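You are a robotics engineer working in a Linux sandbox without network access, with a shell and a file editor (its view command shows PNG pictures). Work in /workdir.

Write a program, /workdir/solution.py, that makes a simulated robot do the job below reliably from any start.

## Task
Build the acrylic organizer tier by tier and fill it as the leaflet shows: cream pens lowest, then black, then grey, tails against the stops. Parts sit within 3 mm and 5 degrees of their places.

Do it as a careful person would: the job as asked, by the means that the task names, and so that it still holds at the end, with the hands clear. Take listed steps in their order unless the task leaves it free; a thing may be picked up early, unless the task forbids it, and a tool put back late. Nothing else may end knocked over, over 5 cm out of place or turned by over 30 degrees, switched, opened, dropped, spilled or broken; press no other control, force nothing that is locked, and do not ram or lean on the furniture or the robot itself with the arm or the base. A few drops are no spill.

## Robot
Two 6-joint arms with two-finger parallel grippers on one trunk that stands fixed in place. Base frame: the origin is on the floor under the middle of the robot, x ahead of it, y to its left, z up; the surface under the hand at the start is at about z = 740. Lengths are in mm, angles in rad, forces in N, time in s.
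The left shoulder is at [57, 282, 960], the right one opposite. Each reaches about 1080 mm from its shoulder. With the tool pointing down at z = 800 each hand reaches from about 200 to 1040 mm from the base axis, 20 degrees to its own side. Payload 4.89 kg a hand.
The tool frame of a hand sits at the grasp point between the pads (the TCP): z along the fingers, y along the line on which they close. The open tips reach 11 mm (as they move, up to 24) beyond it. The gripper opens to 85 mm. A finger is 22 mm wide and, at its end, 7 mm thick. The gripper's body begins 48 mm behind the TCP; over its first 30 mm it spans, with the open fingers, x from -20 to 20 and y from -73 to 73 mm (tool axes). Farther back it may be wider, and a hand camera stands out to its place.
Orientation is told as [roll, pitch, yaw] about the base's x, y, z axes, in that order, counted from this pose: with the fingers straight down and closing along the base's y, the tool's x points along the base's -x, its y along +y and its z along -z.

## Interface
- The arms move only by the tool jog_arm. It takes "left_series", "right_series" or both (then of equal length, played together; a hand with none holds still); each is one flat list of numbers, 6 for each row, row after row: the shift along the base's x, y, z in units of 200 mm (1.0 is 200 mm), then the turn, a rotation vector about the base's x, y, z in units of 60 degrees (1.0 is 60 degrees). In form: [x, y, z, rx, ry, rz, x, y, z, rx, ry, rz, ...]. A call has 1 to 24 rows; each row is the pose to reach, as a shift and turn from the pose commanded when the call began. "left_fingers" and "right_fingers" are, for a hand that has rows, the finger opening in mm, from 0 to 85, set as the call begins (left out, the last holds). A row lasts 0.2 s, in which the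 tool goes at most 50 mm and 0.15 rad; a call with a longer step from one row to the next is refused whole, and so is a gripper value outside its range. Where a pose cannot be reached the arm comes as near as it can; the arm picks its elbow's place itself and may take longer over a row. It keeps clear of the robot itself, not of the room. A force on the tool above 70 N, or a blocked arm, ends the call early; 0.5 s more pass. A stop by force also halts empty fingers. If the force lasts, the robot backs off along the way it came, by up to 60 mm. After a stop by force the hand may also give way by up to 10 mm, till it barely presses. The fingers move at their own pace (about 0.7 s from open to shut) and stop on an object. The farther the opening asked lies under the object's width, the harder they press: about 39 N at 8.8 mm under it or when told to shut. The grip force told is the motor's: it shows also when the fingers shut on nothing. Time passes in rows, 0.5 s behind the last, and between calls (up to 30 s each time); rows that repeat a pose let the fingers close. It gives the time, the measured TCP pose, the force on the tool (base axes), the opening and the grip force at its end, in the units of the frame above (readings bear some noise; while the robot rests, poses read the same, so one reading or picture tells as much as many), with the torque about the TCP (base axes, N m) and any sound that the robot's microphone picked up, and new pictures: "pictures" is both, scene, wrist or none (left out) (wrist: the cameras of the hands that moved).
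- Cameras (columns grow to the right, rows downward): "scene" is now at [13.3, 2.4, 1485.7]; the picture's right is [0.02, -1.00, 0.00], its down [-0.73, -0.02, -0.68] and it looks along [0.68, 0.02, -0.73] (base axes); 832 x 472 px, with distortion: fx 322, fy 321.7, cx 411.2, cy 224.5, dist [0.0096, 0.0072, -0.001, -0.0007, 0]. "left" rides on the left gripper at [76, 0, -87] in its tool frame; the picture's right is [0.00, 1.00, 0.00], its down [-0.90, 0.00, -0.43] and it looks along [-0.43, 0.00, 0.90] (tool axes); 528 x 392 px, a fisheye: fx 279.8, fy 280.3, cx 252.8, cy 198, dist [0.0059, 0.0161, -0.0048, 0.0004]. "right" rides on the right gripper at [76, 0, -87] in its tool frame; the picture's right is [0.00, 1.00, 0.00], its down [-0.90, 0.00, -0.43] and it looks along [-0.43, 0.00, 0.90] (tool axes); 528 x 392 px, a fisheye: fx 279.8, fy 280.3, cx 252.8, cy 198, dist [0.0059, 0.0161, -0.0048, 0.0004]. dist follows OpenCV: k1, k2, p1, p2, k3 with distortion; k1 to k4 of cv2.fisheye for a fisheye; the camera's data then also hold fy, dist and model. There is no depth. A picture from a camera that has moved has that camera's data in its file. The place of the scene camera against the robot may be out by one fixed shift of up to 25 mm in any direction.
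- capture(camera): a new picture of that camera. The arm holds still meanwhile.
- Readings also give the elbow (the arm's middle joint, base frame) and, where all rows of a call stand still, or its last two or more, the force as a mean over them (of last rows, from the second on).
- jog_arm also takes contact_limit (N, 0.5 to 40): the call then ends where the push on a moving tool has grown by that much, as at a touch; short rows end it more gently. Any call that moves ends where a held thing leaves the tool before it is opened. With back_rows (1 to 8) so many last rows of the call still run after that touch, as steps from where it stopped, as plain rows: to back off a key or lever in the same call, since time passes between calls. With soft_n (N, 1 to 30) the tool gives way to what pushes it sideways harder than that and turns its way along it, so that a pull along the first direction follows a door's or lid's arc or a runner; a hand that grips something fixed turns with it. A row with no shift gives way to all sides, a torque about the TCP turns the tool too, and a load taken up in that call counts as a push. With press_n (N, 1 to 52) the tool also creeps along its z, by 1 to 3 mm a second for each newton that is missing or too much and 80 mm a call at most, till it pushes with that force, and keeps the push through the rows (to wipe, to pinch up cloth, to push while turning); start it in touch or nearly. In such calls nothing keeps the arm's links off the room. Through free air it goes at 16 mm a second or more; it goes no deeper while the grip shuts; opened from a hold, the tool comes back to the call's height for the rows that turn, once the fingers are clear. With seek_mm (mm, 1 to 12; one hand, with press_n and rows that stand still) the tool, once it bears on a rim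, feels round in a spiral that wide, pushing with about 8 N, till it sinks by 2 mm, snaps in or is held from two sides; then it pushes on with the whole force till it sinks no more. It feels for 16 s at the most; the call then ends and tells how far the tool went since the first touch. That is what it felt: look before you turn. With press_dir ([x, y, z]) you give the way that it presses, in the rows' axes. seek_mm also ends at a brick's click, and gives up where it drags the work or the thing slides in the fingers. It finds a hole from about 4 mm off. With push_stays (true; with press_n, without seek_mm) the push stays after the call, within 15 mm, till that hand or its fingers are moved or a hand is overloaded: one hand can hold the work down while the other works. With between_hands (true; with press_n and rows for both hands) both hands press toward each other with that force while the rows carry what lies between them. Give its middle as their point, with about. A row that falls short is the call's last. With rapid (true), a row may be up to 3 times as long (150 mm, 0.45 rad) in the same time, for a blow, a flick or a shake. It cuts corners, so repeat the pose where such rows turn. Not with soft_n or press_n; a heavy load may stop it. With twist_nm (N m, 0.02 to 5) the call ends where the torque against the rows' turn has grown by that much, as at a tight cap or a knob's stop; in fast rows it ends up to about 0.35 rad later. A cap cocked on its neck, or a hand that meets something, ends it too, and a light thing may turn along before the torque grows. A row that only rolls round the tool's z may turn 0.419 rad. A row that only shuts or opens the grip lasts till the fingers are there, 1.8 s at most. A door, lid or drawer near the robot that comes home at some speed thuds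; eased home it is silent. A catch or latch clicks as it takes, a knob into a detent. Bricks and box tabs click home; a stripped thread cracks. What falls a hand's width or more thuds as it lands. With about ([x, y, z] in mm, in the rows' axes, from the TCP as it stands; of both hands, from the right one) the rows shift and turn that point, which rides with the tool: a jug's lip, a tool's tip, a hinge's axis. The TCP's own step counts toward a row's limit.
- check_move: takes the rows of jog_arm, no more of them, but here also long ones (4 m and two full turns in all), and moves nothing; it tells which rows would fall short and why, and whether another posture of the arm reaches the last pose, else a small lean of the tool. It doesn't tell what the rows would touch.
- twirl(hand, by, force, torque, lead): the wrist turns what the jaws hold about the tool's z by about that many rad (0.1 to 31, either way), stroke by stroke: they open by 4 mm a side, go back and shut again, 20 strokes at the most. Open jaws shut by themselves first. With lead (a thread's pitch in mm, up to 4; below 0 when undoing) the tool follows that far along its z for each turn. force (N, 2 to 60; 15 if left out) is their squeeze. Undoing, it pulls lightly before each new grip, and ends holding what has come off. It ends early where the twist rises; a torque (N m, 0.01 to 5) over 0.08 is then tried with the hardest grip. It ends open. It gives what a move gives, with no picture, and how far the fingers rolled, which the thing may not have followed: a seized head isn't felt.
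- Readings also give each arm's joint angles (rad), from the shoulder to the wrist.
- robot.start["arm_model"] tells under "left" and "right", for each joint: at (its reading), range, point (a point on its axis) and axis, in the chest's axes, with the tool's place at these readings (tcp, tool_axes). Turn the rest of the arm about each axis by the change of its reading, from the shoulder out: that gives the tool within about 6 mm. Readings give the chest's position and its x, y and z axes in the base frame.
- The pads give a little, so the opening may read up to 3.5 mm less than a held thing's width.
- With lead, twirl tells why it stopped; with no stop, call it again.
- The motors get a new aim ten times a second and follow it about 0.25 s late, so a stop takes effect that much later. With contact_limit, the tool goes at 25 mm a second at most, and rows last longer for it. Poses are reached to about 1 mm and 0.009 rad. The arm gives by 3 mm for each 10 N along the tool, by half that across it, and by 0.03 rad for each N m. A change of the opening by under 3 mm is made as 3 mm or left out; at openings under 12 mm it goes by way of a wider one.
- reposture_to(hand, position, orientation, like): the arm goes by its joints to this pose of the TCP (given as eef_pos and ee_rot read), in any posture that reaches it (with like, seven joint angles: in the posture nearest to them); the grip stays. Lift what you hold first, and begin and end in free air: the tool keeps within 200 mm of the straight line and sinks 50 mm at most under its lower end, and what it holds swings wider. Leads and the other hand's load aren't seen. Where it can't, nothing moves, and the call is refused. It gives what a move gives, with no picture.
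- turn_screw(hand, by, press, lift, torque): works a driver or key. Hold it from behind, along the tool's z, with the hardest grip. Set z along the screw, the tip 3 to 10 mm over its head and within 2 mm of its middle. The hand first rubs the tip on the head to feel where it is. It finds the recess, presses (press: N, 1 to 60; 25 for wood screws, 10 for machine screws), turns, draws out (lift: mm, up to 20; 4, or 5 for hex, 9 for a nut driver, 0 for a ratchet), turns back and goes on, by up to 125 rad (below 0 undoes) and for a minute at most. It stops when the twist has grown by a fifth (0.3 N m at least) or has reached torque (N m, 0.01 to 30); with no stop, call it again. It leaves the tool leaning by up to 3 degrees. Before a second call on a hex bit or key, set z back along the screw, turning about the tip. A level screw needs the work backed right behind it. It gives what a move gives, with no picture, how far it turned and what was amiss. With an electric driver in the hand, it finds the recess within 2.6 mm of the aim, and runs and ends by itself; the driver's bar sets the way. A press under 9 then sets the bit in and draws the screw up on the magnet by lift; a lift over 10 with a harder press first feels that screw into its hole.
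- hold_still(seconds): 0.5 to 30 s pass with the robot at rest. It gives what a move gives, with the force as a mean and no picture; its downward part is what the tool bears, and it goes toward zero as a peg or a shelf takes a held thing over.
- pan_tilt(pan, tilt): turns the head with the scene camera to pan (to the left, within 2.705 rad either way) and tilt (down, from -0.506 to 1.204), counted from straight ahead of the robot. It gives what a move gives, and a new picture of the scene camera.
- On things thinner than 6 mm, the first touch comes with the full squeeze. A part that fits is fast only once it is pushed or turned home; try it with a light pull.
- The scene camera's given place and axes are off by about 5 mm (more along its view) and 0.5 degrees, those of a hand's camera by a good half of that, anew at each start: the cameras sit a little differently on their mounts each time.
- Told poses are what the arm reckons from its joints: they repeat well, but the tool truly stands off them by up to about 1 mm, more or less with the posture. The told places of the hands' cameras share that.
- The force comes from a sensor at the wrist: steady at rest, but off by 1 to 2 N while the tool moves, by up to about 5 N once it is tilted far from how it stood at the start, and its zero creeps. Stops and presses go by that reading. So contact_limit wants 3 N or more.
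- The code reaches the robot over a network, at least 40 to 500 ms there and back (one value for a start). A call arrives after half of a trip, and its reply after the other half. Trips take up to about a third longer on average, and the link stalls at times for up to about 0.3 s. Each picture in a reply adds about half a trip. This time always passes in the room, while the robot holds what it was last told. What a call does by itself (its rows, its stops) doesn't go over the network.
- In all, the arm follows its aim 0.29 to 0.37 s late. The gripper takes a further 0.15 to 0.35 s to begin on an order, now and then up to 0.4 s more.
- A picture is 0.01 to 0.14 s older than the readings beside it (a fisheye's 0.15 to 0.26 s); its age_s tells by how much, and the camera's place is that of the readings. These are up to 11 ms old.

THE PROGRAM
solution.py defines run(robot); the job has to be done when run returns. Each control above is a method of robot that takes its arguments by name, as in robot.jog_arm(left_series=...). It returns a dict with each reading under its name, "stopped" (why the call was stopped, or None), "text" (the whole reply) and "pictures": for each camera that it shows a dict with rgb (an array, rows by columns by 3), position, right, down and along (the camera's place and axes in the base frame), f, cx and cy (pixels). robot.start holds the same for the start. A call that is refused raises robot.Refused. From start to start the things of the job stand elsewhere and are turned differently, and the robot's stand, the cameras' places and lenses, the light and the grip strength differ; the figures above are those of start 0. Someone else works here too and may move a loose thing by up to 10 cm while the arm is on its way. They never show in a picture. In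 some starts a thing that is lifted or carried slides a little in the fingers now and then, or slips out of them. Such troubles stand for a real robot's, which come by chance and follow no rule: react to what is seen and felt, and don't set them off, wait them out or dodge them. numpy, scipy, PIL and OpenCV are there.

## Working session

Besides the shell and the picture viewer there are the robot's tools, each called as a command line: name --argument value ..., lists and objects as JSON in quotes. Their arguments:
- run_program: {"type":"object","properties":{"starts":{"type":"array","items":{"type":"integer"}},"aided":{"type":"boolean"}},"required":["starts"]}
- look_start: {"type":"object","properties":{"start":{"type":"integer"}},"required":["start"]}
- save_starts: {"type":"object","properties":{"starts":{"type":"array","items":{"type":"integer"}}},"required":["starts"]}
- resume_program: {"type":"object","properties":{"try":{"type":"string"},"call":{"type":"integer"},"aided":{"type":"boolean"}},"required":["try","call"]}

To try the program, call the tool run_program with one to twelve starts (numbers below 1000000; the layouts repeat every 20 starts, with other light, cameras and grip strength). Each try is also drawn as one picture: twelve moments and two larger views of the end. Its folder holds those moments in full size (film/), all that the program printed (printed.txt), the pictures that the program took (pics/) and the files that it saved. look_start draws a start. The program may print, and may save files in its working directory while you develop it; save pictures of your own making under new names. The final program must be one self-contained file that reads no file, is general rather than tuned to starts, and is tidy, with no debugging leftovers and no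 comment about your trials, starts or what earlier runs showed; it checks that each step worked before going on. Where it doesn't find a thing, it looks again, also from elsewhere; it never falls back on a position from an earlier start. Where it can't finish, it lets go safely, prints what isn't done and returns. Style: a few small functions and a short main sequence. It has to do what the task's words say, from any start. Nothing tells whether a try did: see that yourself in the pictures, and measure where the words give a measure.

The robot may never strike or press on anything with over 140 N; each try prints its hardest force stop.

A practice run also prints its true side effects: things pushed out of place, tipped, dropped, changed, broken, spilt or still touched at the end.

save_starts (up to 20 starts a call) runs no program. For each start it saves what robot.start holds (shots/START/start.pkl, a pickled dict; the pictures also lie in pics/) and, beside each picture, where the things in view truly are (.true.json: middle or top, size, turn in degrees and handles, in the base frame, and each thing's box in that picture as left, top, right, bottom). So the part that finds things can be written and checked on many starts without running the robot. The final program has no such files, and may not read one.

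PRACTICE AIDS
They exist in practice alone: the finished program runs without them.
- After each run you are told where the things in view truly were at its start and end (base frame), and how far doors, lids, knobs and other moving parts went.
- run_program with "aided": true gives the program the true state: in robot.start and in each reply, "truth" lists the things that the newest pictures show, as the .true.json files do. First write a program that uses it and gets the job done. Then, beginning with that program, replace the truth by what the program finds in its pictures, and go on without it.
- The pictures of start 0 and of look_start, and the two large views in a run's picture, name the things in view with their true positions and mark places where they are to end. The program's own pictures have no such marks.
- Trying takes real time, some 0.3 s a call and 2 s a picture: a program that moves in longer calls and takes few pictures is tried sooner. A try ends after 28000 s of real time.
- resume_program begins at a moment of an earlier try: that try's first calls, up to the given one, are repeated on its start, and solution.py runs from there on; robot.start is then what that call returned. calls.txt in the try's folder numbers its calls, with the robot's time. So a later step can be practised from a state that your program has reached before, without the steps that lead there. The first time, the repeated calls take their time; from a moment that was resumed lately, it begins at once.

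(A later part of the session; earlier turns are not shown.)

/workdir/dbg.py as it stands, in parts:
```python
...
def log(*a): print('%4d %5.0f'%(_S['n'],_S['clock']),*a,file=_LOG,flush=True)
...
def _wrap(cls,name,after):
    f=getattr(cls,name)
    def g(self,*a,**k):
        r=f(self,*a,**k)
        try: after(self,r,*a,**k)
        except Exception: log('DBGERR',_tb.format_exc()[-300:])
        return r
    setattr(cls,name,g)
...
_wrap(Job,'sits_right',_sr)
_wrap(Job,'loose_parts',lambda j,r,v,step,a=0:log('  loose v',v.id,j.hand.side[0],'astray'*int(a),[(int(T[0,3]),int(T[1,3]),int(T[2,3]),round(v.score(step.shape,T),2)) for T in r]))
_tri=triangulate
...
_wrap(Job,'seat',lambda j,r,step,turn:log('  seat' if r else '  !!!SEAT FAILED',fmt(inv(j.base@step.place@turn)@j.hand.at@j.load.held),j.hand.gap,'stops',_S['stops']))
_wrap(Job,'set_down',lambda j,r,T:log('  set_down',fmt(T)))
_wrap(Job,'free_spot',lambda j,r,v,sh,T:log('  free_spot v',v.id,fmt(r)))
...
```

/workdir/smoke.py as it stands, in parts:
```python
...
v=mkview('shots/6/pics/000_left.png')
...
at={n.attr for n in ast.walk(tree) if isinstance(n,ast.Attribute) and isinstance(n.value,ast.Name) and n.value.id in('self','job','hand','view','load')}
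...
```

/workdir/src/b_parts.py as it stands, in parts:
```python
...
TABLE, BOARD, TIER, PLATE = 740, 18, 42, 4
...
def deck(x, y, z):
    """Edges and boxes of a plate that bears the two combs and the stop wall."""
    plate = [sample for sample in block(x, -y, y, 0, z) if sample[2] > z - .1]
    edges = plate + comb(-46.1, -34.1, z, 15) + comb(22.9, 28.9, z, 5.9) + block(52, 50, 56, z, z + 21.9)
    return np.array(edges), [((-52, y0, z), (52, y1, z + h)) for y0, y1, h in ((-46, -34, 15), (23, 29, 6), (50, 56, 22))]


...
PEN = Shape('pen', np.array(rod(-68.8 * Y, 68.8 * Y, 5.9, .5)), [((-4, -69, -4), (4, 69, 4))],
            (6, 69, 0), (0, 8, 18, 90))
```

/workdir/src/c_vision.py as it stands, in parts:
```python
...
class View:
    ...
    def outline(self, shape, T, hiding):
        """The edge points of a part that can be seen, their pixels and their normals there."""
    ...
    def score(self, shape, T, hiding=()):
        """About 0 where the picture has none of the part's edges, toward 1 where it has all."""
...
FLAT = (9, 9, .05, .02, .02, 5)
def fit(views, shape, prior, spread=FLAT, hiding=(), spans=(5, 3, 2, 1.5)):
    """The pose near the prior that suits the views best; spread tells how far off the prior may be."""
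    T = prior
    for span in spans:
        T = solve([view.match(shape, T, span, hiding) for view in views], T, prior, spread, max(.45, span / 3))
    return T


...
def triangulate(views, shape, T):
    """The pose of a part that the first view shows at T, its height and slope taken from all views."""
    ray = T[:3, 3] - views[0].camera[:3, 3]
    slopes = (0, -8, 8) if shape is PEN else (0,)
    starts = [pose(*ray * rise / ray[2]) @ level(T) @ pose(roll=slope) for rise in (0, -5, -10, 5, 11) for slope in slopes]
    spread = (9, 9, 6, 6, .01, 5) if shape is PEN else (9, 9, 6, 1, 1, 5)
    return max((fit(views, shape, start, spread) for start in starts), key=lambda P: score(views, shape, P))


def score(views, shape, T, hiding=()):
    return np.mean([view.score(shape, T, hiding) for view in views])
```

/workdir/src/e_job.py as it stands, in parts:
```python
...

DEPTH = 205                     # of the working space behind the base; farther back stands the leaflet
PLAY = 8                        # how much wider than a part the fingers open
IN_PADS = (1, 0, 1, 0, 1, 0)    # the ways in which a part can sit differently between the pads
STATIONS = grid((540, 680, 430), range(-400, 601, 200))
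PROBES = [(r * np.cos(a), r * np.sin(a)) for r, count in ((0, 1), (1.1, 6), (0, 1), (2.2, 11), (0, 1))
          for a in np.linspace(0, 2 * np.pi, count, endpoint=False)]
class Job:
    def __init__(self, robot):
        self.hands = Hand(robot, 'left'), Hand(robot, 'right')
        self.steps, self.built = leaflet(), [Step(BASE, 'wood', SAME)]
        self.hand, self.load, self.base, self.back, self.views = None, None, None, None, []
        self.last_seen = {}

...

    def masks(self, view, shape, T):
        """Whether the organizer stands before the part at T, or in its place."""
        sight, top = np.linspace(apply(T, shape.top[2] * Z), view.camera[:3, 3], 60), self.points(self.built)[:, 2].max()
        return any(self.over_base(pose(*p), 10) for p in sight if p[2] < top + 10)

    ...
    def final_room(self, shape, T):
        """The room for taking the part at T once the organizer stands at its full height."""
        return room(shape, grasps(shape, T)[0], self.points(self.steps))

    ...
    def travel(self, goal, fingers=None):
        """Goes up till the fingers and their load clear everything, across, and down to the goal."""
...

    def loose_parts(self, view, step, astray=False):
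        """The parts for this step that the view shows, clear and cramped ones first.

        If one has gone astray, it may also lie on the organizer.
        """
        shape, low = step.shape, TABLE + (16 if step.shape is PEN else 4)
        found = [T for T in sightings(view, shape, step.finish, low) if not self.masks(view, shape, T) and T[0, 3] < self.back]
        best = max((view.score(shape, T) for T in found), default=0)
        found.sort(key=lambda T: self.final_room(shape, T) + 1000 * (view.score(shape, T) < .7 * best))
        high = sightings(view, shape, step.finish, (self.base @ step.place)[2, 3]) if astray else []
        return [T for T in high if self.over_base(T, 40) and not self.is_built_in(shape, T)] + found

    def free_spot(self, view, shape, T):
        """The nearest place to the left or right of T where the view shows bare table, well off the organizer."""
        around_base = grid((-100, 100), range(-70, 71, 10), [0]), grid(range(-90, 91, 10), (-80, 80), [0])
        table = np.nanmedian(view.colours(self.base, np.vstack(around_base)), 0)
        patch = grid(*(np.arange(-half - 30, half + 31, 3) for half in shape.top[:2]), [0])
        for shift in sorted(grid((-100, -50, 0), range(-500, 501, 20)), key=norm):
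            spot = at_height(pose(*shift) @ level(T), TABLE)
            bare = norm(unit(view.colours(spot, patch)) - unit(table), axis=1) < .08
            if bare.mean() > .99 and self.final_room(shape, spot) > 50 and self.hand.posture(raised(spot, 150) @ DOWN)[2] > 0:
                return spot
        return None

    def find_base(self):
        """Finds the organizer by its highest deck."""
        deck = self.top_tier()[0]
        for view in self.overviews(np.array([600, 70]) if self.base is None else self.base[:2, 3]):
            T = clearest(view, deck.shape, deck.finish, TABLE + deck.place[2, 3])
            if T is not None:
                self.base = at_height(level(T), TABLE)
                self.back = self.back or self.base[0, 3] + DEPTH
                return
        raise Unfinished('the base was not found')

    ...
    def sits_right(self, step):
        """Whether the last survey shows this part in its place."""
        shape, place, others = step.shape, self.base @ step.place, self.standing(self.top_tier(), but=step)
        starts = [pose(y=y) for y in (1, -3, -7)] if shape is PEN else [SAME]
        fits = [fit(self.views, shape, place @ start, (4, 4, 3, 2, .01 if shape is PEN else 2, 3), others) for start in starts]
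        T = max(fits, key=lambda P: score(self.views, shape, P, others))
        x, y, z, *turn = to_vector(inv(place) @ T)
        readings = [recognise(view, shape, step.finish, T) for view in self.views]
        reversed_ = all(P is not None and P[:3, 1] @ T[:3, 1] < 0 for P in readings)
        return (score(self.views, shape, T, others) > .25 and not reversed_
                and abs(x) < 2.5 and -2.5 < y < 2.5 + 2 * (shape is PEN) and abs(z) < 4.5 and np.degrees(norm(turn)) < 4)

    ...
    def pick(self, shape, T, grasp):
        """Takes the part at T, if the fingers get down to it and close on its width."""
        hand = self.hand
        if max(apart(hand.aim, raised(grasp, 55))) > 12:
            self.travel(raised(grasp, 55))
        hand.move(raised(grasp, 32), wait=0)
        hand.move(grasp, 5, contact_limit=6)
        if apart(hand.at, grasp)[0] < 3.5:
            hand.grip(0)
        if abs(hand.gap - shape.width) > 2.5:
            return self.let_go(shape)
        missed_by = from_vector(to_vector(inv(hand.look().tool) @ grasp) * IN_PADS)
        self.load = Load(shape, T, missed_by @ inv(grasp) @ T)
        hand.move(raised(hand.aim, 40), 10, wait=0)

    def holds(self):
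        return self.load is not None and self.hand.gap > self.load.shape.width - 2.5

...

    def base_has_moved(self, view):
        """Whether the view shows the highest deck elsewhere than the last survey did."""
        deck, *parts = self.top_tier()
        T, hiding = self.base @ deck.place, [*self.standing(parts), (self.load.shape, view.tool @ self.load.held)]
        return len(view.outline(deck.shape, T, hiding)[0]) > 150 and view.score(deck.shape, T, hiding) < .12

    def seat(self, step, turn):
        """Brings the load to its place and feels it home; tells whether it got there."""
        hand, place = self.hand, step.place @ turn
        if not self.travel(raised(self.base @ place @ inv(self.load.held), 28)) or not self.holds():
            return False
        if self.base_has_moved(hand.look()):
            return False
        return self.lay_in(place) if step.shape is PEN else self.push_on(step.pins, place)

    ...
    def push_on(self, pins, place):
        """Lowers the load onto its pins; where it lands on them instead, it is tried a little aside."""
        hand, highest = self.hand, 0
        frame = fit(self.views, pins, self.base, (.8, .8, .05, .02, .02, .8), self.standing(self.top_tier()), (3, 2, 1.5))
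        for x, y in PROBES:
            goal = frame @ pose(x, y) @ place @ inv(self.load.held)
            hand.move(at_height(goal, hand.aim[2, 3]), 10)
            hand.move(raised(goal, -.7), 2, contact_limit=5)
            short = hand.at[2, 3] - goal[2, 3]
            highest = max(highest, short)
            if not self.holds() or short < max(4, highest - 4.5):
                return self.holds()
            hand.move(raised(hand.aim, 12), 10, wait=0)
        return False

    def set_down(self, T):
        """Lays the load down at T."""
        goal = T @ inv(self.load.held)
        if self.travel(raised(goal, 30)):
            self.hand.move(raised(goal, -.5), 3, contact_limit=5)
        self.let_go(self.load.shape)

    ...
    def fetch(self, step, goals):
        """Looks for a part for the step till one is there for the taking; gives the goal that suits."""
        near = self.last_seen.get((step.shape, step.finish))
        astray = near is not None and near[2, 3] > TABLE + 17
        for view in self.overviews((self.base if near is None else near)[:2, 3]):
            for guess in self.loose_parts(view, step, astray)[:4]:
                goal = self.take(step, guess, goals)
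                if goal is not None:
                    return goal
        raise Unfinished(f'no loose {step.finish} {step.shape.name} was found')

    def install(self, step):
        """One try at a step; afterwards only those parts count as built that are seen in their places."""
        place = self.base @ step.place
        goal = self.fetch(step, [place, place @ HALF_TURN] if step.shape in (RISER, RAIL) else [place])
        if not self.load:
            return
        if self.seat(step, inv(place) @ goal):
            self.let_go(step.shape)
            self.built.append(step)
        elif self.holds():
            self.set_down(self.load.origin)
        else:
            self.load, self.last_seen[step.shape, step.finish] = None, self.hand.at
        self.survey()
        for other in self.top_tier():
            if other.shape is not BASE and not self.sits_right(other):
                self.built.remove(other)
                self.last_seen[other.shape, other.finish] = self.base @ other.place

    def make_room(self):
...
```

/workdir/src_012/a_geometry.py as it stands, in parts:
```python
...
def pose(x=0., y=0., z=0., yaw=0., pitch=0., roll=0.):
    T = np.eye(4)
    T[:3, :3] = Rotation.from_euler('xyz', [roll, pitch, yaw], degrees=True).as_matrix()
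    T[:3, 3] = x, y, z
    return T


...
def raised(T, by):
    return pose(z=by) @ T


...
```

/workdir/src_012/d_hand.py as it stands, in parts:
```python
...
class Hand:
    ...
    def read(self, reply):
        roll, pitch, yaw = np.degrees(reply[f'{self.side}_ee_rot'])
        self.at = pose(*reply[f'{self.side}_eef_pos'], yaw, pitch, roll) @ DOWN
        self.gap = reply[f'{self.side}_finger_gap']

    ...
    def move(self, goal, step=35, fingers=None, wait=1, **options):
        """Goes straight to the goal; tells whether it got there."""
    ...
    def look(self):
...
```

View /workdir/v/a.png

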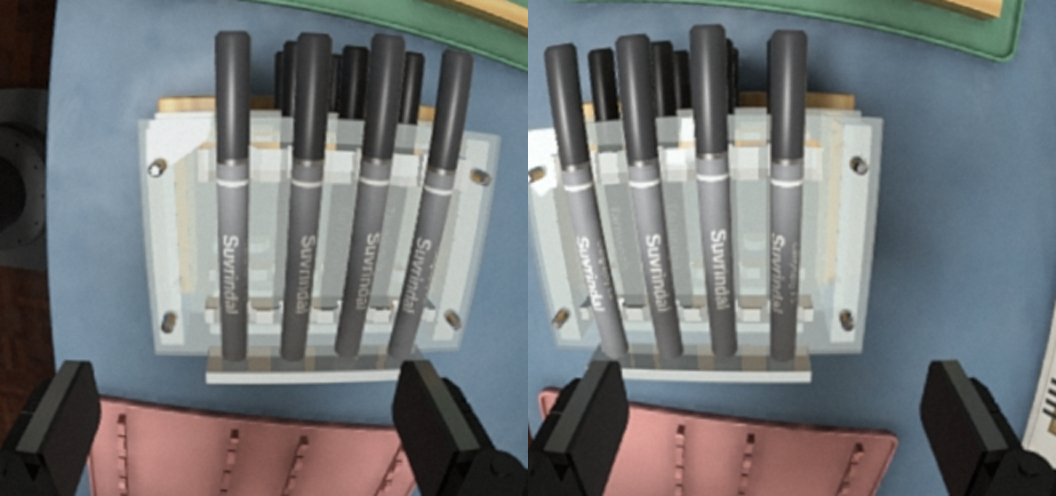

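```bash
cd /workdir && python3 - <<'E'
p='src/c_vision.py'; s=open(p).read()
s=s.replace("""    return max((fit(views, shape, start, spread) for start in starts), key=lambda P: score(views, shape, P))""",
"""    fits = [fit(views, shape, start, spread) for start in starts]
    return max(fits, key=lambda P: score(views, shape, P) - .006 * abs(P - T)[2, 3])""")
open(p,'w').write(s)
p='src/e_job.py'; s=open(p).read()
s=s.replace("range(-400, 601, 200))","range(-400, 401, 200))")
s=s.replace("""PROBES = [(r * np.cos(a), r * np.sin(a)) for r, count in ((0, 1), (1.1, 6), (0, 1), (2.2, 11), (0, 1))""","""PROBES = [(r * np.cos(a), r * np.sin(a)) for r, count in ((0, 1), (1.1, 6), (2.2, 11))""")
s=s.replace("DEPTH = 205                     # of the working space behind the base; farther back stands the leaflet\n",
"SPACE = (-300, -520), (205, 520)    # to work in, from the base; behind it stands the leaflet, beside it a wall\n")
s=s.replace("self.hand, self.load, self.base, self.back, self.views = None, None, None, None, []\n        self.last_seen = {}",
"self.hand, self.load, self.base, self.space, self.views = None, None, None, None, []\n        self.last_seen, self.astray = {}, False")
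s=s.replace("                self.back = self.back or self.base[0, 3] + DEPTH\n","                if self.space is None:\n                    self.space = (self.base[:2, 3] + SPACE).clip((300, -np.inf))\n")
s=s.replace("and T[0, 3] < self.back]","and self.in_space(T)]")
s=s.replace("""    def masks(""","""    def in_space(self, T):
        return (self.space[0] < T[:2, 3]).all() and (T[:2, 3] < self.space[1]).all()

    def masks(""")
s=s.replace("self.final_room(shape, spot) > 50 and self.hand","self.final_room(shape, spot) > 50 and self.in_space(spot) and self.hand")
s=s.replace("def loose_parts(self, view, step, astray=False):","def loose_parts(self, view, step):").replace("[2, 3]) if astray else []","[2, 3]) if self.astray else []")
s=s.replace("        astray = near is not None and near[2, 3] > TABLE + 17\n","").replace("self.loose_parts(view, step, astray)[:4]","self.loose_parts(view, step)[:4]")
s=s.replace("""        return (score(self.views, shape, T, others) > .25 and not reversed_
                and abs(x) < 2.5 and -2.5 < y < 2.5 + 2 * (shape is PEN) and abs(z) < 4.5 and np.degrees(norm(turn)) < 4)""",
"""        return (score(self.views, shape, T, others) > (.25 if shape is PEN else .4) and not reversed_
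                and abs(x) < 2.5 and -2.5 < y < 2.5 + 2 * (shape is PEN) and abs(z) < 3.5 and np.degrees(norm(turn)) < 3)""")
s=s.replace("""        return len(view.outline(deck.shape, T, hiding)[0]) > 150 and view.score(deck.shape, T, hiding) < .12
""","""        return view.score(deck.shape, fit([view], deck.shape, T, FLAT, hiding, (3, 2, 1.5)), hiding) < .15
""")
s=s.replace("""    def base_has_moved(""","""    def slide(self):
        \"\"\"How far the load has slid down between the fingers.\"\"\"
        view, load = self.hand.look(), self.load
        return max(np.arange(0, 20, .25), key=lambda z: view.score(load.shape, view.tool @ pose(z=z) @ load.held))

    def base_has_moved(""")
s=s.replace("        hand, highest = self.hand, 0\n","        hand = self.hand\n")
a=s.index("            hand.move(raised(goal, -.7), 2, contact_limit=5)"); b=s.index("    def set_down")
s=s[:a]+"""            if hand.move(raised(goal, -7), 2, contact_limit=5) or not self.holds():
                break
            short = hand.at[2, 3] - goal[2, 3]
            if short < 4 or short < 2 + self.slide():
                return True
            hand.move(raised(hand.aim, 7), 10, wait=0)
        return False

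"""+s[b:]
s=s.replace("""        if not self.travel(raised(self.base @ place @ inv(self.load.held), 28)) or not self.holds():""","""        if not (self.holds() and self.travel(raised(self.base @ place @ inv(self.load.held), 28)) and self.holds()):""")
s=s.replace("""            self.built.append(step)
""","""            self.built.append(step)
            self.astray = False
""")
s=s.replace("""            self.load, self.last_seen[step.shape, step.finish] = None, self.hand.at
""","""            self.load, self.astray, self.last_seen[step.shape, step.finish] = None, True, self.hand.at
""")
s=s.replace("""                self.last_seen[other.shape, other.finish] = self.base @ other.place
""","""                self.astray, self.last_seen[other.shape, other.finish] = True, self.base @ other.place
""")
open(p,'w').write(s)
p='dbg.py'; s=open(p).read()
s=s.replace("lambda j,r,v,step,a=0:log('  loose v',v.id,j.hand.side[0],'astray'*int(a)","lambda j,r,v,step:log('  loose v',v.id,j.hand.side[0],'astray'*int(j.astray)")
s=s.replace("_wrap(Job,'set_down'","_wrap(Job,'slide',lambda j,r:log('  slide',r,'z',j.hand.at[2,3]))\n_wrap(Job,'set_down'")
open(p,'w').write(s)
E
python3 smoke.py | tail -2 && ./mk.sh; sed -n '/def push_on/,/def set_down/p' src/e_job.py
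```

```text
undefined set() unused {'__init__', 'run'}
attrs? set()
1014 solution.py
    def push_on(self, pins, place):
        """Lowers the load onto its pins; where it lands on them instead, it is tried a little aside."""
        hand = self.hand
        frame = fit(self.views, pins, self.base, (.8, .8, .05, .02, .02, .8), self.standing(self.top_tier()), (3, 2, 1.5))
        for x, y in PROBES:
            goal = frame @ pose(x, y) @ place @ inv(self.load.held)
            hand.move(at_height(goal, hand.aim[2, 3]), 10)
            if hand.move(raised(goal, -7), 2, contact_limit=5) or not self.holds():
                break
            short = hand.at[2, 3] - goal[2, 3]
            if short < 4 or short < 2 + self.slide():
                return True
            hand.move(raised(hand.aim, 7), 10, wait=0)
        return False

    def set_down(self, T):
```

run_program --starts '[3000,3001,3002,3003,3004,3005,3006,3007,3008,3009,3010,3011]' --aided true

```text
start 3000: the program ran to its end; ended at 1251 s after 623 calls; force stops 0; side effects: none; picture: runs/014_start3000/film.png
truly, at the start (base frame, mm): organizer base middle [698.0, 79.0, 760.0], turned -180.0 degrees; sign pen middle [610.0, -243.0, 756.0], turned 92.0 degrees; sign pen middle [762.0, -153.0, 756.0], turned -88.0 degrees; sign pen middle [768.0, -293.0, 756.0], turned 92.0 degrees; sign pen middle [607.0, -187.0, 756.0], turned 92.0 degrees; acrylic riser middle [613.0, 272.0, 769.0], turned -91.0 degrees; acrylic riser middle [749.0, 269.0, 769.0], turned -91.0 degrees; acrylic pen rest middle [616.0, 380.0, 757.0], turned -91.0 degrees; technical pen middle [606.0, -159.0, 756.0], turned 92.0 degrees; technical pen middle [764.0, -209.0, 756.0], turned 92.0 degrees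; technical pen middle [611.0, -271.0, 756.0], turned -88.0 degrees; technical pen middle [767.0, -265.0, 756.0], turned 92.0 degrees; acrylic riser middle [612.0, 236.0, 769.0], turned -91.0 degrees; acrylic riser middle [748.0, 233.0, 769.0], turned -91.0 degrees; acrylic pen rest middle [752.0, 377.0, 757.0], turned -91.0 degrees; calligraphy pen middle [609.0, -215.0, 756.0], turned 92.0 degrees
truly, at the end (base frame, mm): organizer base middle [698.0, 79.0, 760.0], turned -180.0 degrees; sign pen middle [686.0, 99.0, 776.0], turned 2.0 degrees; sign pen middle [738.0, 98.0, 776.0], turned 1.0 degrees; sign pen middle [660.0, 98.0, 776.0], turned 1.0 degrees; sign pen middle [712.0, 98.0, 776.0], turned 3.0 degrees; acrylic riser middle [629.0, 79.0, 825.0], turned 0.0 degrees; acrylic riser middle [769.0, 79.0, 825.0], turned 0.0 degrees; acrylic pen rest middle [700.0, 79.0, 851.0], turned 180.0 degrees; technical pen middle [738.0, 98.0, 818.0], turned 1.0 degrees; technical pen middle [712.0, 98.0, 818.0], turned 1.0 degrees; technical pen middle [660.0, 98.0, 818.0], turned 1.0 degrees; technical pen middle [687.0, 98.0, 818.0], turned 5.0 degrees; acrylic riser middle [769.0, 79.0, 783.0], turned 0.0 degrees; acrylic riser middle [629.0, 80.0, 783.0], turned 0.0 degrees; acrylic pen rest middle [699.0, 79.0, 809.0], turned 180.0 degrees; calligraphy pen middle [738.0, 99.0, 860.0], turned -1.0 degrees

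start 3001: the program ran to its end; ended at 1219 s after 576 calls; force stops 0; side effects: none; picture: runs/014_start3001/film.png
truly, at the start (base frame, mm): organizer base middle [506.0, 180.0, 760.0], turned 23.0 degrees; sign pen middle [450.0, -131.0, 756.0], turned 87.0 degrees; sign pen middle [610.0, -56.0, 756.0], turned -93.0 degrees; sign pen middle [602.0, -196.0, 756.0], turned 87.0 degrees; sign pen middle [453.0, -75.0, 756.0], turned 87.0 degrees; acrylic riser middle [482.0, 411.0, 769.0], turned -89.0 degrees; acrylic riser middle [618.0, 412.0, 769.0], turned -89.0 degrees; acrylic pen rest middle [481.0, 519.0, 757.0], turned -89.0 degrees; technical pen middle [455.0, -47.0, 756.0], turned 87.0 degrees; technical pen middle [607.0, -112.0, 756.0], turned 87.0 degrees; technical pen middle [448.0, -159.0, 756.0], turned -93.0 degrees; technical pen middle [604.0, -168.0, 756.0], turned 87.0 degrees; acrylic riser middle [483.0, 375.0, 769.0], turned -89.0 degrees; acrylic riser middle [619.0, 376.0, 769.0], turned -89.0 degrees; acrylic pen rest middle [617.0, 520.0, 757.0], turned -89.0 degrees; calligraphy pen middle [451.0, -103.0, 756.0], turned 87.0 degrees
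truly, at the end (base frame, mm): organizer base middle [505.0, 180.0, 760.0], turned 23.0 degrees; sign pen middle [524.0, 167.0, 776.0], turned -155.0 degrees; sign pen middle [501.0, 157.0, 776.0], turned -156.0 degrees; sign pen middle [549.0, 177.0, 776.0], turned -157.0 degrees; sign pen middle [477.0, 146.0, 777.0], turned -156.0 degrees; acrylic riser middle [569.0, 207.0, 825.0], turned -157.0 degrees; acrylic riser middle [440.0, 152.0, 825.0], turned -157.0 degrees; acrylic pen rest middle [504.0, 180.0, 851.0], turned 23.0 degrees; technical pen middle [476.0, 147.0, 818.0], turned -158.0 degrees; technical pen middle [500.0, 157.0, 818.0], turned -154.0 degrees; technical pen middle [523.0, 167.0, 818.0], turned -154.0 degrees; technical pen middle [548.0, 177.0, 818.0], turned -158.0 degrees; acrylic riser middle [441.0, 152.0, 783.0], turned -157.0 degrees; acrylic riser middle [569.0, 207.0, 783.0], turned -157.0 degrees; acrylic pen rest middle [505.0, 179.0, 809.0], turned 23.0 degrees; calligraphy pen middle [476.0, 147.0, 860.0], turned -157.0 degrees

start 3002: the program ran to its end; ended at 1443 s after 598 calls; force stops 0; side effects: none; picture: runs/014_start3002/film.png
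truly, at the start (base frame, mm): organizer base middle [587.0, 101.0, 760.0], turned -104.0 degrees; sign pen middle [508.0, -144.0, 756.0], turned 82.0 degrees; sign pen middle [674.0, -82.0, 756.0], turned -98.0 degrees; sign pen middle [655.0, -220.0, 756.0], turned 82.0 degrees; sign pen middle [515.0, -88.0, 756.0], turned 82.0 degrees; acrylic riser middle [539.0, 364.0, 769.0], turned -90.0 degrees; acrylic riser middle [675.0, 363.0, 769.0], turned -90.0 degrees; acrylic pen rest middle [539.0, 472.0, 757.0], turned -90.0 degrees; technical pen middle [519.0, -61.0, 756.0], turned 82.0 degrees; technical pen middle [666.0, -137.0, 756.0], turned 82.0 degrees; technical pen middle [504.0, -172.0, 756.0], turned -98.0 degrees; technical pen middle [658.0, -193.0, 756.0], turned 82.0 degrees; acrylic riser middle [539.0, 328.0, 769.0], turned -90.0 degrees; acrylic riser middle [675.0, 327.0, 769.0], turned -90.0 degrees; acrylic pen rest middle [675.0, 471.0, 757.0], turned -90.0 degrees; calligraphy pen middle [511.0, -116.0, 756.0], turned 82.0 degrees
truly, at the end (base frame, mm): organizer base middle [588.0, 102.0, 760.0], turned -104.0 degrees; sign pen middle [566.0, 94.0, 776.0], turned 75.0 degrees; sign pen middle [573.0, 119.0, 776.0], turned 75.0 degrees; sign pen middle [560.0, 68.0, 776.0], turned 76.0 degrees; sign pen middle [579.0, 145.0, 776.0], turned 76.0 degrees; acrylic riser middle [605.0, 170.0, 783.0], turned -104.0 degrees; acrylic riser middle [570.0, 35.0, 825.0], turned -105.0 degrees; acrylic pen rest middle [588.0, 102.0, 809.0], turned -104.0 degrees; technical pen middle [580.0, 144.0, 818.0], turned 73.0 degrees; technical pen middle [573.0, 120.0, 818.0], turned 79.0 degrees; technical pen middle [567.0, 94.0, 818.0], turned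 75.0 degrees; technical pen middle [560.0, 69.0, 818.0], turned 76.0 degrees; acrylic riser middle [570.0, 34.0, 783.0], turned -105.0 degrees; acrylic riser middle [606.0, 170.0, 825.0], turned -105.0 degrees; acrylic pen rest middle [588.0, 102.0, 851.0], turned -105.0 degrees; calligraphy pen middle [580.0, 145.0, 860.0], turned 74.0 degrees

start 3003: the program ran to its end; ended at 1186 s after 586 calls; force stops 0; side effects: none; picture: runs/014_start3003/film.png
truly, at the start (base frame, mm): organizer base middle [476.0, 123.0, 760.0], turned -76.0 degrees; sign pen middle [452.0, -168.0, 756.0], turned 86.0 degrees; sign pen middle [614.0, -96.0, 756.0], turned -94.0 degrees; sign pen middle [604.0, -235.0, 756.0], turned 86.0 degrees; sign pen middle [456.0, -113.0, 756.0], turned 86.0 degrees; acrylic riser middle [455.0, 377.0, 769.0], turned -95.0 degrees; acrylic riser middle [591.0, 365.0, 769.0], turned -95.0 degrees; acrylic pen rest middle [465.0, 484.0, 757.0], turned -95.0 degrees; technical pen middle [458.0, -85.0, 756.0], turned 86.0 degrees; technical pen middle [610.0, -152.0, 756.0], turned 86.0 degrees; technical pen middle [450.0, -196.0, 756.0], turned -94.0 degrees; technical pen middle [606.0, -207.0, 756.0], turned 86.0 degrees; acrylic riser middle [452.0, 341.0, 769.0], turned -95.0 degrees; acrylic riser middle [588.0, 329.0, 769.0], turned -95.0 degrees; acrylic pen rest middle [601.0, 472.0, 757.0], turned -95.0 degrees; calligraphy pen middle [454.0, -141.0, 756.0], turned 86.0 degrees
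truly, at the end (base frame, mm): organizer base middle [476.0, 126.0, 760.0], turned -76.0 degrees; sign pen middle [454.0, 134.0, 776.0], turned 104.0 degrees; sign pen middle [467.0, 84.0, 776.0], turned 104.0 degrees; sign pen middle [460.0, 109.0, 776.0], turned 104.0 degrees; sign pen middle [448.0, 159.0, 776.0], turned 106.0 degrees; acrylic riser middle [459.0, 195.0, 825.0], turned 104.0 degrees; acrylic riser middle [493.0, 59.0, 825.0], turned 104.0 degrees; acrylic pen rest middle [476.0, 127.0, 851.0], turned -76.0 degrees; technical pen middle [449.0, 160.0, 818.0], turned 104.0 degrees; technical pen middle [454.0, 134.0, 818.0], turned 108.0 degrees; technical pen middle [460.0, 110.0, 818.0], turned 108.0 degrees; technical pen middle [467.0, 84.0, 818.0], turned 103.0 degrees; acrylic riser middle [459.0, 194.0, 783.0], turned 104.0 degrees; acrylic riser middle [493.0, 58.0, 783.0], turned 104.0 degrees; acrylic pen rest middle [476.0, 127.0, 809.0], turned -76.0 degrees; calligraphy pen middle [448.0, 160.0, 860.0], turned 105.0 degrees

start 3004: the program ran to its end; ended at 1478 s after 742 calls; force stops 0; side effects: none; picture: runs/014_start3004/film.png
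truly, at the start (base frame, mm): organizer base middle [463.0, -33.0, 760.0], turned -34.0 degrees; sign pen middle [405.0, -326.0, 756.0], turned 89.0 degrees; sign pen middle [562.0, -244.0, 756.0], turned -91.0 degrees; sign pen middle [561.0, -384.0, 756.0], turned 89.0 degrees; sign pen middle [406.0, -270.0, 756.0], turned 89.0 degrees; acrylic riser middle [427.0, 217.0, 769.0], turned -90.0 degrees; acrylic riser middle [563.0, 217.0, 769.0], turned -90.0 degrees; acrylic pen rest middle [427.0, 325.0, 757.0], turned -90.0 degrees; technical pen middle [406.0, -242.0, 756.0], turned 89.0 degrees; technical pen middle [562.0, -300.0, 756.0], turned 89.0 degrees; technical pen middle [405.0, -354.0, 756.0], turned -91.0 degrees; technical pen middle [561.0, -356.0, 756.0], turned 89.0 degrees; acrylic riser middle [427.0, 181.0, 769.0], turned -90.0 degrees; acrylic riser middle [563.0, 181.0, 769.0], turned -90.0 degrees; acrylic pen rest middle [563.0, 325.0, 757.0], turned -90.0 degrees; calligraphy pen middle [406.0, -298.0, 756.0], turned 89.0 degrees
truly, at the end (base frame, mm): organizer base middle [462.0, -32.0, 760.0], turned -34.0 degrees; sign pen middle [461.0, -56.0, 777.0], turned 150.0 degrees; sign pen middle [439.0, -42.0, 777.0], turned 150.0 degrees; sign pen middle [484.0, -69.0, 776.0], turned 145.0 degrees; sign pen middle [419.0, -26.0, 776.0], turned 146.0 degrees; acrylic riser middle [520.0, -71.0, 783.0], turned 146.0 degrees; acrylic riser middle [520.0, -70.0, 825.0], turned 146.0 degrees; acrylic pen rest middle [462.0, -31.0, 809.0], turned -34.0 degrees; technical pen middle [418.0, -25.0, 818.0], turned 151.0 degrees; technical pen middle [440.0, -39.0, 818.0], turned 148.0 degrees; technical pen middle [461.0, -55.0, 818.0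], turned 149.0 degrees; technical pen middle [484.0, -69.0, 818.0], turned 145.0 degrees; acrylic riser middle [404.0, 8.0, 783.0], turned 146.0 degrees; acrylic riser middle [403.0, 8.0, 825.0], turned 146.0 degrees; acrylic pen rest middle [462.0, -31.0, 851.0], turned -34.0 degrees; calligraphy pen middle [419.0, -24.0, 860.0], turned 146.0 degrees

start 3005: the program ran to its end; ended at 1065 s after 587 calls; force stops 0; side effects: none; picture: runs/014_start3005/film.png
truly, at the start (base frame, mm): organizer base middle [666.0, 118.0, 760.0], turned -5.0 degrees; sign pen middle [511.0, -175.0, 756.0], turned 89.0 degrees; sign pen middle [669.0, -94.0, 756.0], turned -91.0 degrees; sign pen middle [666.0, -234.0, 756.0], turned 89.0 degrees; sign pen middle [512.0, -119.0, 756.0], turned 89.0 degrees; acrylic riser middle [542.0, 360.0, 769.0], turned -87.0 degrees; acrylic riser middle [678.0, 367.0, 769.0], turned -87.0 degrees; acrylic pen rest middle [537.0, 467.0, 757.0], turned -87.0 degrees; technical pen middle [513.0, -91.0, 756.0], turned 89.0 degrees; technical pen middle [668.0, -150.0, 756.0], turned 89.0 degrees; technical pen middle [510.0, -203.0, 756.0], turned -91.0 degrees; technical pen middle [666.0, -206.0, 756.0], turned 89.0 degrees; acrylic riser middle [544.0, 324.0, 769.0], turned -87.0 degrees; acrylic riser middle [680.0, 331.0, 769.0], turned -87.0 degrees; acrylic pen rest middle [673.0, 474.0, 757.0], turned -87.0 degrees; calligraphy pen middle [512.0, -147.0, 756.0], turned 89.0 degrees
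truly, at the end (base frame, mm): organizer base middle [664.0, 118.0, 760.0], turned -5.0 degrees; sign pen middle [675.0, 97.0, 777.0], turned 178.0 degrees; sign pen middle [624.0, 101.0, 777.0], turned 176.0 degrees; sign pen middle [702.0, 96.0, 776.0], turned 175.0 degrees; sign pen middle [650.0, 101.0, 776.0], turned 176.0 degrees; acrylic riser middle [594.0, 124.0, 825.0], turned 175.0 degrees; acrylic riser middle [733.0, 113.0, 825.0], turned 175.0 degrees; acrylic pen rest middle [663.0, 119.0, 851.0], turned -5.0 degrees; technical pen middle [623.0, 103.0, 818.0], turned 175.0 degrees; technical pen middle [649.0, 101.0, 818.0], turned 178.0 degrees; technical pen middle [701.0, 95.0, 818.0], turned 174.0 degrees; technical pen middle [674.0, 98.0, 818.0], turned 177.0 degrees; acrylic riser middle [594.0, 124.0, 783.0], turned 175.0 degrees; acrylic riser middle [734.0, 112.0, 783.0], turned 175.0 degrees; acrylic pen rest middle [664.0, 119.0, 809.0], turned -5.0 degrees; calligraphy pen middle [649.0, 101.0, 860.0], turned 175.0 degrees

start 3006: the program ran to its end; ended at 1257 s after 654 calls; force stops 0; side effects: none; picture: runs/014_start3006/film.png
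truly, at the start (base frame, mm): organizer base middle [568.0, 161.0, 760.0], turned -90.0 degrees; sign pen middle [498.0, -148.0, 756.0], turned 90.0 degrees; sign pen middle [654.0, -63.0, 756.0], turned -90.0 degrees; sign pen middle [655.0, -203.0, 756.0], turned 90.0 degrees; sign pen middle [498.0, -92.0, 756.0], turned 90.0 degrees; acrylic riser middle [527.0, 367.0, 769.0], turned -90.0 degrees; acrylic riser middle [663.0, 367.0, 769.0], turned -90.0 degrees; acrylic pen rest middle [527.0, 475.0, 757.0], turned -90.0 degrees; technical pen middle [498.0, -64.0, 756.0], turned 90.0 degrees; technical pen middle [654.0, -119.0, 756.0], turned 90.0 degrees; technical pen middle [499.0, -176.0, 756.0], turned -90.0 degrees; technical pen middle [655.0, -175.0, 756.0], turned 90.0 degrees; acrylic riser middle [527.0, 331.0, 769.0], turned -90.0 degrees; acrylic riser middle [663.0, 331.0, 769.0], turned -90.0 degrees; acrylic pen rest middle [663.0, 475.0, 757.0], turned -90.0 degrees; calligraphy pen middle [498.0, -120.0, 756.0], turned 90.0 degrees
truly, at the end (base frame, mm): organizer base middle [568.0, 162.0, 760.0], turned -90.0 degrees; sign pen middle [548.0, 149.0, 776.0], turned 90.0 degrees; sign pen middle [549.0, 175.0, 776.0], turned 90.0 degrees; sign pen middle [548.0, 123.0, 776.0], turned 89.0 degrees; sign pen middle [549.0, 201.0, 776.0], turned 91.0 degrees; acrylic riser middle [568.0, 232.0, 825.0], turned -91.0 degrees; acrylic riser middle [567.0, 92.0, 825.0], turned -91.0 degrees; acrylic pen rest middle [567.0, 162.0, 851.0], turned -91.0 degrees; technical pen middle [549.0, 175.0, 818.0], turned 90.0 degrees; technical pen middle [550.0, 201.0, 818.0], turned 88.0 degrees; technical pen middle [549.0, 149.0, 818.0], turned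 90.0 degrees; technical pen middle [547.0, 123.0, 818.0], turned 88.0 degrees; acrylic riser middle [568.0, 232.0, 783.0], turned -91.0 degrees; acrylic riser middle [567.0, 92.0, 783.0], turned -91.0 degrees; acrylic pen rest middle [568.0, 162.0, 809.0], turned -91.0 degrees; calligraphy pen middle [548.0, 175.0, 860.0], turned 90.0 degrees

start 3007: the program ran to its end; ended at 1155 s after 603 calls; force stops 0; side effects: none; picture: runs/014_start3007/film.png
truly, at the start (base frame, mm): organizer base middle [640.0, -13.0, 760.0], turned -105.0 degrees; sign pen middle [514.0, -310.0, 756.0], turned 88.0 degrees; sign pen middle [673.0, -231.0, 756.0], turned -92.0 degrees; sign pen middle [668.0, -371.0, 756.0], turned 88.0 degrees; sign pen middle [516.0, -254.0, 756.0], turned 88.0 degrees; acrylic riser middle [517.0, 208.0, 769.0], turned -87.0 degrees; acrylic riser middle [653.0, 215.0, 769.0], turned -87.0 degrees; acrylic pen rest middle [511.0, 315.0, 757.0], turned -87.0 degrees; technical pen middle [517.0, -226.0, 756.0], turned 88.0 degrees; technical pen middle [671.0, -287.0, 756.0], turned 88.0 degrees; technical pen middle [513.0, -338.0, 756.0], turned -92.0 degrees; technical pen middle [669.0, -343.0, 756.0], turned 88.0 degrees; acrylic riser middle [519.0, 172.0, 769.0], turned -87.0 degrees; acrylic riser middle [655.0, 180.0, 769.0], turned -87.0 degrees; acrylic pen rest middle [647.0, 323.0, 757.0], turned -87.0 degrees; calligraphy pen middle [515.0, -282.0, 756.0], turned 88.0 degrees
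truly, at the end (base frame, mm): organizer base middle [640.0, -12.0, 760.0], turned -105.0 degrees; sign pen middle [618.0, -20.0, 776.0], turned 78.0 degrees; sign pen middle [623.0, 6.0, 777.0], turned 77.0 degrees; sign pen middle [612.0, -46.0, 776.0], turned 75.0 degrees; sign pen middle [631.0, 31.0, 776.0], turned 75.0 degrees; acrylic riser middle [622.0, -79.0, 825.0], turned -105.0 degrees; acrylic riser middle [659.0, 55.0, 825.0], turned -105.0 degrees; acrylic pen rest middle [641.0, -12.0, 851.0], turned -105.0 degrees; technical pen middle [633.0, 30.0, 818.0], turned 74.0 degrees; technical pen middle [626.0, 5.0, 818.0], turned 74.0 degrees; technical pen middle [612.0, -45.0, 818.0], turned 76.0 degrees; technical pen middle [619.0, -20.0, 818.0], turned 74.0 degrees; acrylic riser middle [623.0, -80.0, 783.0], turned -105.0 degrees; acrylic riser middle [658.0, 56.0, 783.0], turned -105.0 degrees; acrylic pen rest middle [641.0, -13.0, 809.0], turned -105.0 degrees; calligraphy pen middle [633.0, 31.0, 860.0], turned 75.0 degrees

start 3008: the program ran to its end; ended at 1158 s after 625 calls; force stops 0; side effects: none; picture: runs/014_start3008/film.png
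truly, at the start (base frame, mm): organizer base middle [566.0, -19.0, 760.0], turned -175.0 degrees; sign pen middle [512.0, -312.0, 756.0], turned 89.0 degrees; sign pen middle [670.0, -232.0, 756.0], turned -91.0 degrees; sign pen middle [667.0, -372.0, 756.0], turned 89.0 degrees; sign pen middle [513.0, -256.0, 756.0], turned 89.0 degrees; acrylic riser middle [531.0, 218.0, 769.0], turned -91.0 degrees; acrylic riser middle [667.0, 216.0, 769.0], turned -91.0 degrees; acrylic pen rest middle [533.0, 326.0, 757.0], turned -91.0 degrees; technical pen middle [514.0, -228.0, 756.0], turned 89.0 degrees; technical pen middle [669.0, -288.0, 756.0], turned 89.0 degrees; technical pen middle [512.0, -340.0, 756.0], turned -91.0 degrees; technical pen middle [668.0, -344.0, 756.0], turned 89.0 degrees; acrylic riser middle [531.0, 182.0, 769.0], turned -91.0 degrees; acrylic riser middle [667.0, 180.0, 769.0], turned -91.0 degrees; acrylic pen rest middle [669.0, 324.0, 757.0], turned -91.0 degrees; calligraphy pen middle [513.0, -284.0, 756.0], turned 89.0 degrees
truly, at the end (base frame, mm): organizer base middle [568.0, -19.0, 760.0], turned -175.0 degrees; sign pen middle [554.0, -1.0, 776.0], turned 8.0 degrees; sign pen middle [579.0, 1.0, 776.0], turned 5.0 degrees; sign pen middle [527.0, -2.0, 776.0], turned 4.0 degrees; sign pen middle [605.0, 5.0, 777.0], turned 7.0 degrees; acrylic riser middle [639.0, -13.0, 825.0], turned 5.0 degrees; acrylic riser middle [499.0, -26.0, 825.0], turned 5.0 degrees; acrylic pen rest middle [569.0, -19.0, 851.0], turned -175.0 degrees; technical pen middle [606.0, 4.0, 818.0], turned 4.0 degrees; technical pen middle [580.0, 2.0, 818.0], turned 5.0 degrees; technical pen middle [555.0, -1.0, 818.0], turned 8.0 degrees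; technical pen middle [528.0, -4.0, 818.0], turned 4.0 degrees; acrylic riser middle [638.0, -13.0, 783.0], turned 5.0 degrees; acrylic riser middle [499.0, -25.0, 783.0], turned 5.0 degrees; acrylic pen rest middle [569.0, -19.0, 809.0], turned -175.0 degrees; calligraphy pen middle [580.0, 1.0, 860.0], turned 9.0 degrees

start 3009: the program ran to its end; ended at 1125 s after 603 calls; force stops 0; side effects: none; picture: runs/014_start3009/film.png
truly, at the start (base frame, mm): organizer base middle [562.0, 151.0, 760.0], turned -105.0 degrees; sign pen middle [409.0, -196.0, 756.0], turned 97.0 degrees; sign pen middle [554.0, -94.0, 756.0], turned -83.0 degrees; sign pen middle [571.0, -233.0, 756.0], turned 97.0 degrees; sign pen middle [403.0, -140.0, 756.0], turned 97.0 degrees; acrylic riser middle [427.0, 367.0, 769.0], turned -90.0 degrees; acrylic riser middle [563.0, 367.0, 769.0], turned -90.0 degrees; acrylic pen rest middle [427.0, 475.0, 757.0], turned -90.0 degrees; technical pen middle [399.0, -112.0, 756.0], turned 97.0 degrees; technical pen middle [561.0, -150.0, 756.0], turned 97.0 degrees; technical pen middle [413.0, -224.0, 756.0], turned -83.0 degrees; technical pen middle [568.0, -205.0, 756.0], turned 97.0 degrees; acrylic riser middle [427.0, 331.0, 769.0], turned -90.0 degrees; acrylic riser middle [563.0, 331.0, 769.0], turned -90.0 degrees; acrylic pen rest middle [563.0, 475.0, 757.0], turned -90.0 degrees; calligraphy pen middle [406.0, -168.0, 756.0], turned 97.0 degrees
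truly, at the end (base frame, mm): organizer base middle [562.0, 151.0, 760.0], turned -105.0 degrees; sign pen middle [540.0, 144.0, 776.0], turned 77.0 degrees; sign pen middle [552.0, 195.0, 777.0], turned 76.0 degrees; sign pen middle [533.0, 119.0, 776.0], turned 77.0 degrees; sign pen middle [547.0, 169.0, 776.0], turned 76.0 degrees; acrylic riser middle [545.0, 84.0, 825.0], turned -105.0 degrees; acrylic riser middle [544.0, 84.0, 783.0], turned -105.0 degrees; acrylic pen rest middle [563.0, 152.0, 851.0], turned -105.0 degrees; technical pen middle [554.0, 194.0, 818.0], turned 73.0 degrees; technical pen middle [541.0, 143.0, 818.0], turned 75.0 degrees; technical pen middle [534.0, 118.0, 818.0], turned 75.0 degrees; technical pen middle [548.0, 169.0, 818.0], turned 77.0 degrees; acrylic riser middle [581.0, 219.0, 825.0], turned -105.0 degrees; acrylic riser middle [581.0, 219.0, 783.0], turned -105.0 degrees; acrylic pen rest middle [563.0, 151.0, 809.0], turned -105.0 degrees; calligraphy pen middle [548.0, 170.0, 860.0], turned 76.0 degrees

start 3010: the program ran to its end; ended at 822 s after 420 calls; force stops 0; side effects: none; picture: runs/014_start3010/film.png
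truly, at the start (base frame, mm): organizer base middle [479.0, 64.0, 760.0], turned 7.0 degrees; sign pen middle [470.0, -282.0, 756.0], turned 92.0 degrees; sign pen middle [623.0, -193.0, 756.0], turned -88.0 degrees; sign pen middle [627.0, -333.0, 756.0], turned 92.0 degrees; sign pen middle [468.0, -226.0, 756.0], turned 92.0 degrees; acrylic riser middle [464.0, 281.0, 769.0], turned -97.0 degrees; acrylic riser middle [599.0, 264.0, 769.0], turned -97.0 degrees; acrylic pen rest middle [477.0, 389.0, 757.0], turned -97.0 degrees; technical pen middle [467.0, -198.0, 756.0], turned 92.0 degrees; technical pen middle [624.0, -249.0, 756.0], turned 92.0 degrees; technical pen middle [471.0, -310.0, 756.0], turned -88.0 degrees; technical pen middle [626.0, -305.0, 756.0], turned 92.0 degrees; acrylic riser middle [459.0, 246.0, 769.0], turned -97.0 degrees; acrylic riser middle [594.0, 229.0, 769.0], turned -97.0 degrees; acrylic pen rest middle [612.0, 371.0, 757.0], turned -97.0 degrees; calligraphy pen middle [469.0, -254.0, 756.0], turned 92.0 degrees
truly, at the end (base frame, mm): organizer base middle [477.0, 64.0, 760.0], turned 7.0 degrees; sign pen middle [492.0, 46.0, 776.0], turned -172.0 degrees; sign pen middle [467.0, 43.0, 776.0], turned -170.0 degrees; sign pen middle [519.0, 50.0, 776.0], turned -173.0 degrees; sign pen middle [441.0, 40.0, 776.0], turned -172.0 degrees; acrylic riser middle [409.0, 55.0, 825.0], turned -172.0 degrees; acrylic riser middle [603.0, 296.0, 750.0], turned 80.0 degrees; acrylic pen rest middle [477.0, 64.0, 809.0], turned 7.0 degrees; technical pen middle [441.0, 40.0, 818.0], turned -173.0 degrees; technical pen middle [519.0, 50.0, 818.0], turned -174.0 degrees; technical pen middle [467.0, 43.0, 818.0], turned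 -170.0 degrees; technical pen middle [492.0, 46.0, 818.0], turned -171.0 degrees; acrylic riser middle [408.0, 55.0, 783.0], turned -173.0 degrees; acrylic riser middle [547.0, 73.0, 783.0], turned -173.0 degrees; acrylic pen rest middle [535.0, 223.0, 776.0], turned -7.0 degrees; calligraphy pen middle [469.0, -254.0, 756.0], turned 92.0 degrees
Stopped: no loose acrylic riser was found.
Not done: acrylic riser at [70.  0. 60.] on the base.

start 3011: the program ran to its end; ended at 1447 s after 669 calls; force stops 0; side effects: none; picture: runs/014_start3011/film.png
truly, at the start (base frame, mm): organizer base middle [571.0, 57.0, 760.0], turned 119.0 degrees; sign pen middle [470.0, -189.0, 756.0], turned 89.0 degrees; sign pen middle [627.0, -108.0, 756.0], turned -91.0 degrees; sign pen middle [625.0, -248.0, 756.0], turned 89.0 degrees; sign pen middle [470.0, -133.0, 756.0], turned 89.0 degrees; acrylic riser middle [473.0, 320.0, 769.0], turned -93.0 degrees; acrylic riser middle [609.0, 314.0, 769.0], turned -93.0 degrees; acrylic pen rest middle [478.0, 428.0, 757.0], turned -93.0 degrees; technical pen middle [471.0, -105.0, 756.0], turned 89.0 degrees; technical pen middle [626.0, -164.0, 756.0], turned 89.0 degrees; technical pen middle [469.0, -217.0, 756.0], turned -91.0 degrees; technical pen middle [625.0, -220.0, 756.0], turned 89.0 degrees; acrylic riser middle [472.0, 284.0, 769.0], turned -93.0 degrees; acrylic riser middle [607.0, 278.0, 769.0], turned -93.0 degrees; acrylic pen rest middle [614.0, 422.0, 757.0], turned -93.0 degrees; calligraphy pen middle [470.0, -161.0, 756.0], turned 89.0 degrees
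truly, at the end (base frame, mm): organizer base middle [572.0, 56.0, 760.0], turned 119.0 degrees; sign pen middle [582.0, 76.0, 776.0], turned -62.0 degrees; sign pen middle [597.0, 55.0, 777.0], turned -60.0 degrees; sign pen middle [569.0, 99.0, 776.0], turned -61.0 degrees; sign pen middle [607.0, 31.0, 776.0], turned -60.0 degrees; acrylic riser middle [537.0, 116.0, 825.0], turned -61.0 degrees; acrylic riser middle [537.0, 117.0, 783.0], turned -61.0 degrees; acrylic pen rest middle [572.0, 55.0, 851.0], turned 119.0 degrees; technical pen middle [608.0, 32.0, 819.0], turned -64.0 degrees; technical pen middle [595.0, 54.0, 818.0], turned -59.0 degrees; technical pen middle [569.0, 99.0, 818.0], turned -63.0 degrees; technical pen middle [582.0, 77.0, 818.0], turned -58.0 degrees; acrylic riser middle [606.0, -5.0, 825.0], turned -61.0 degrees; acrylic riser middle [606.0, -5.0, 783.0], turned -61.0 degrees; acrylic pen rest middle [572.0, 55.0, 809.0], turned 119.0 degrees; calligraphy pen middle [569.0, 99.0, 860.0], turned -62.0 degrees
```

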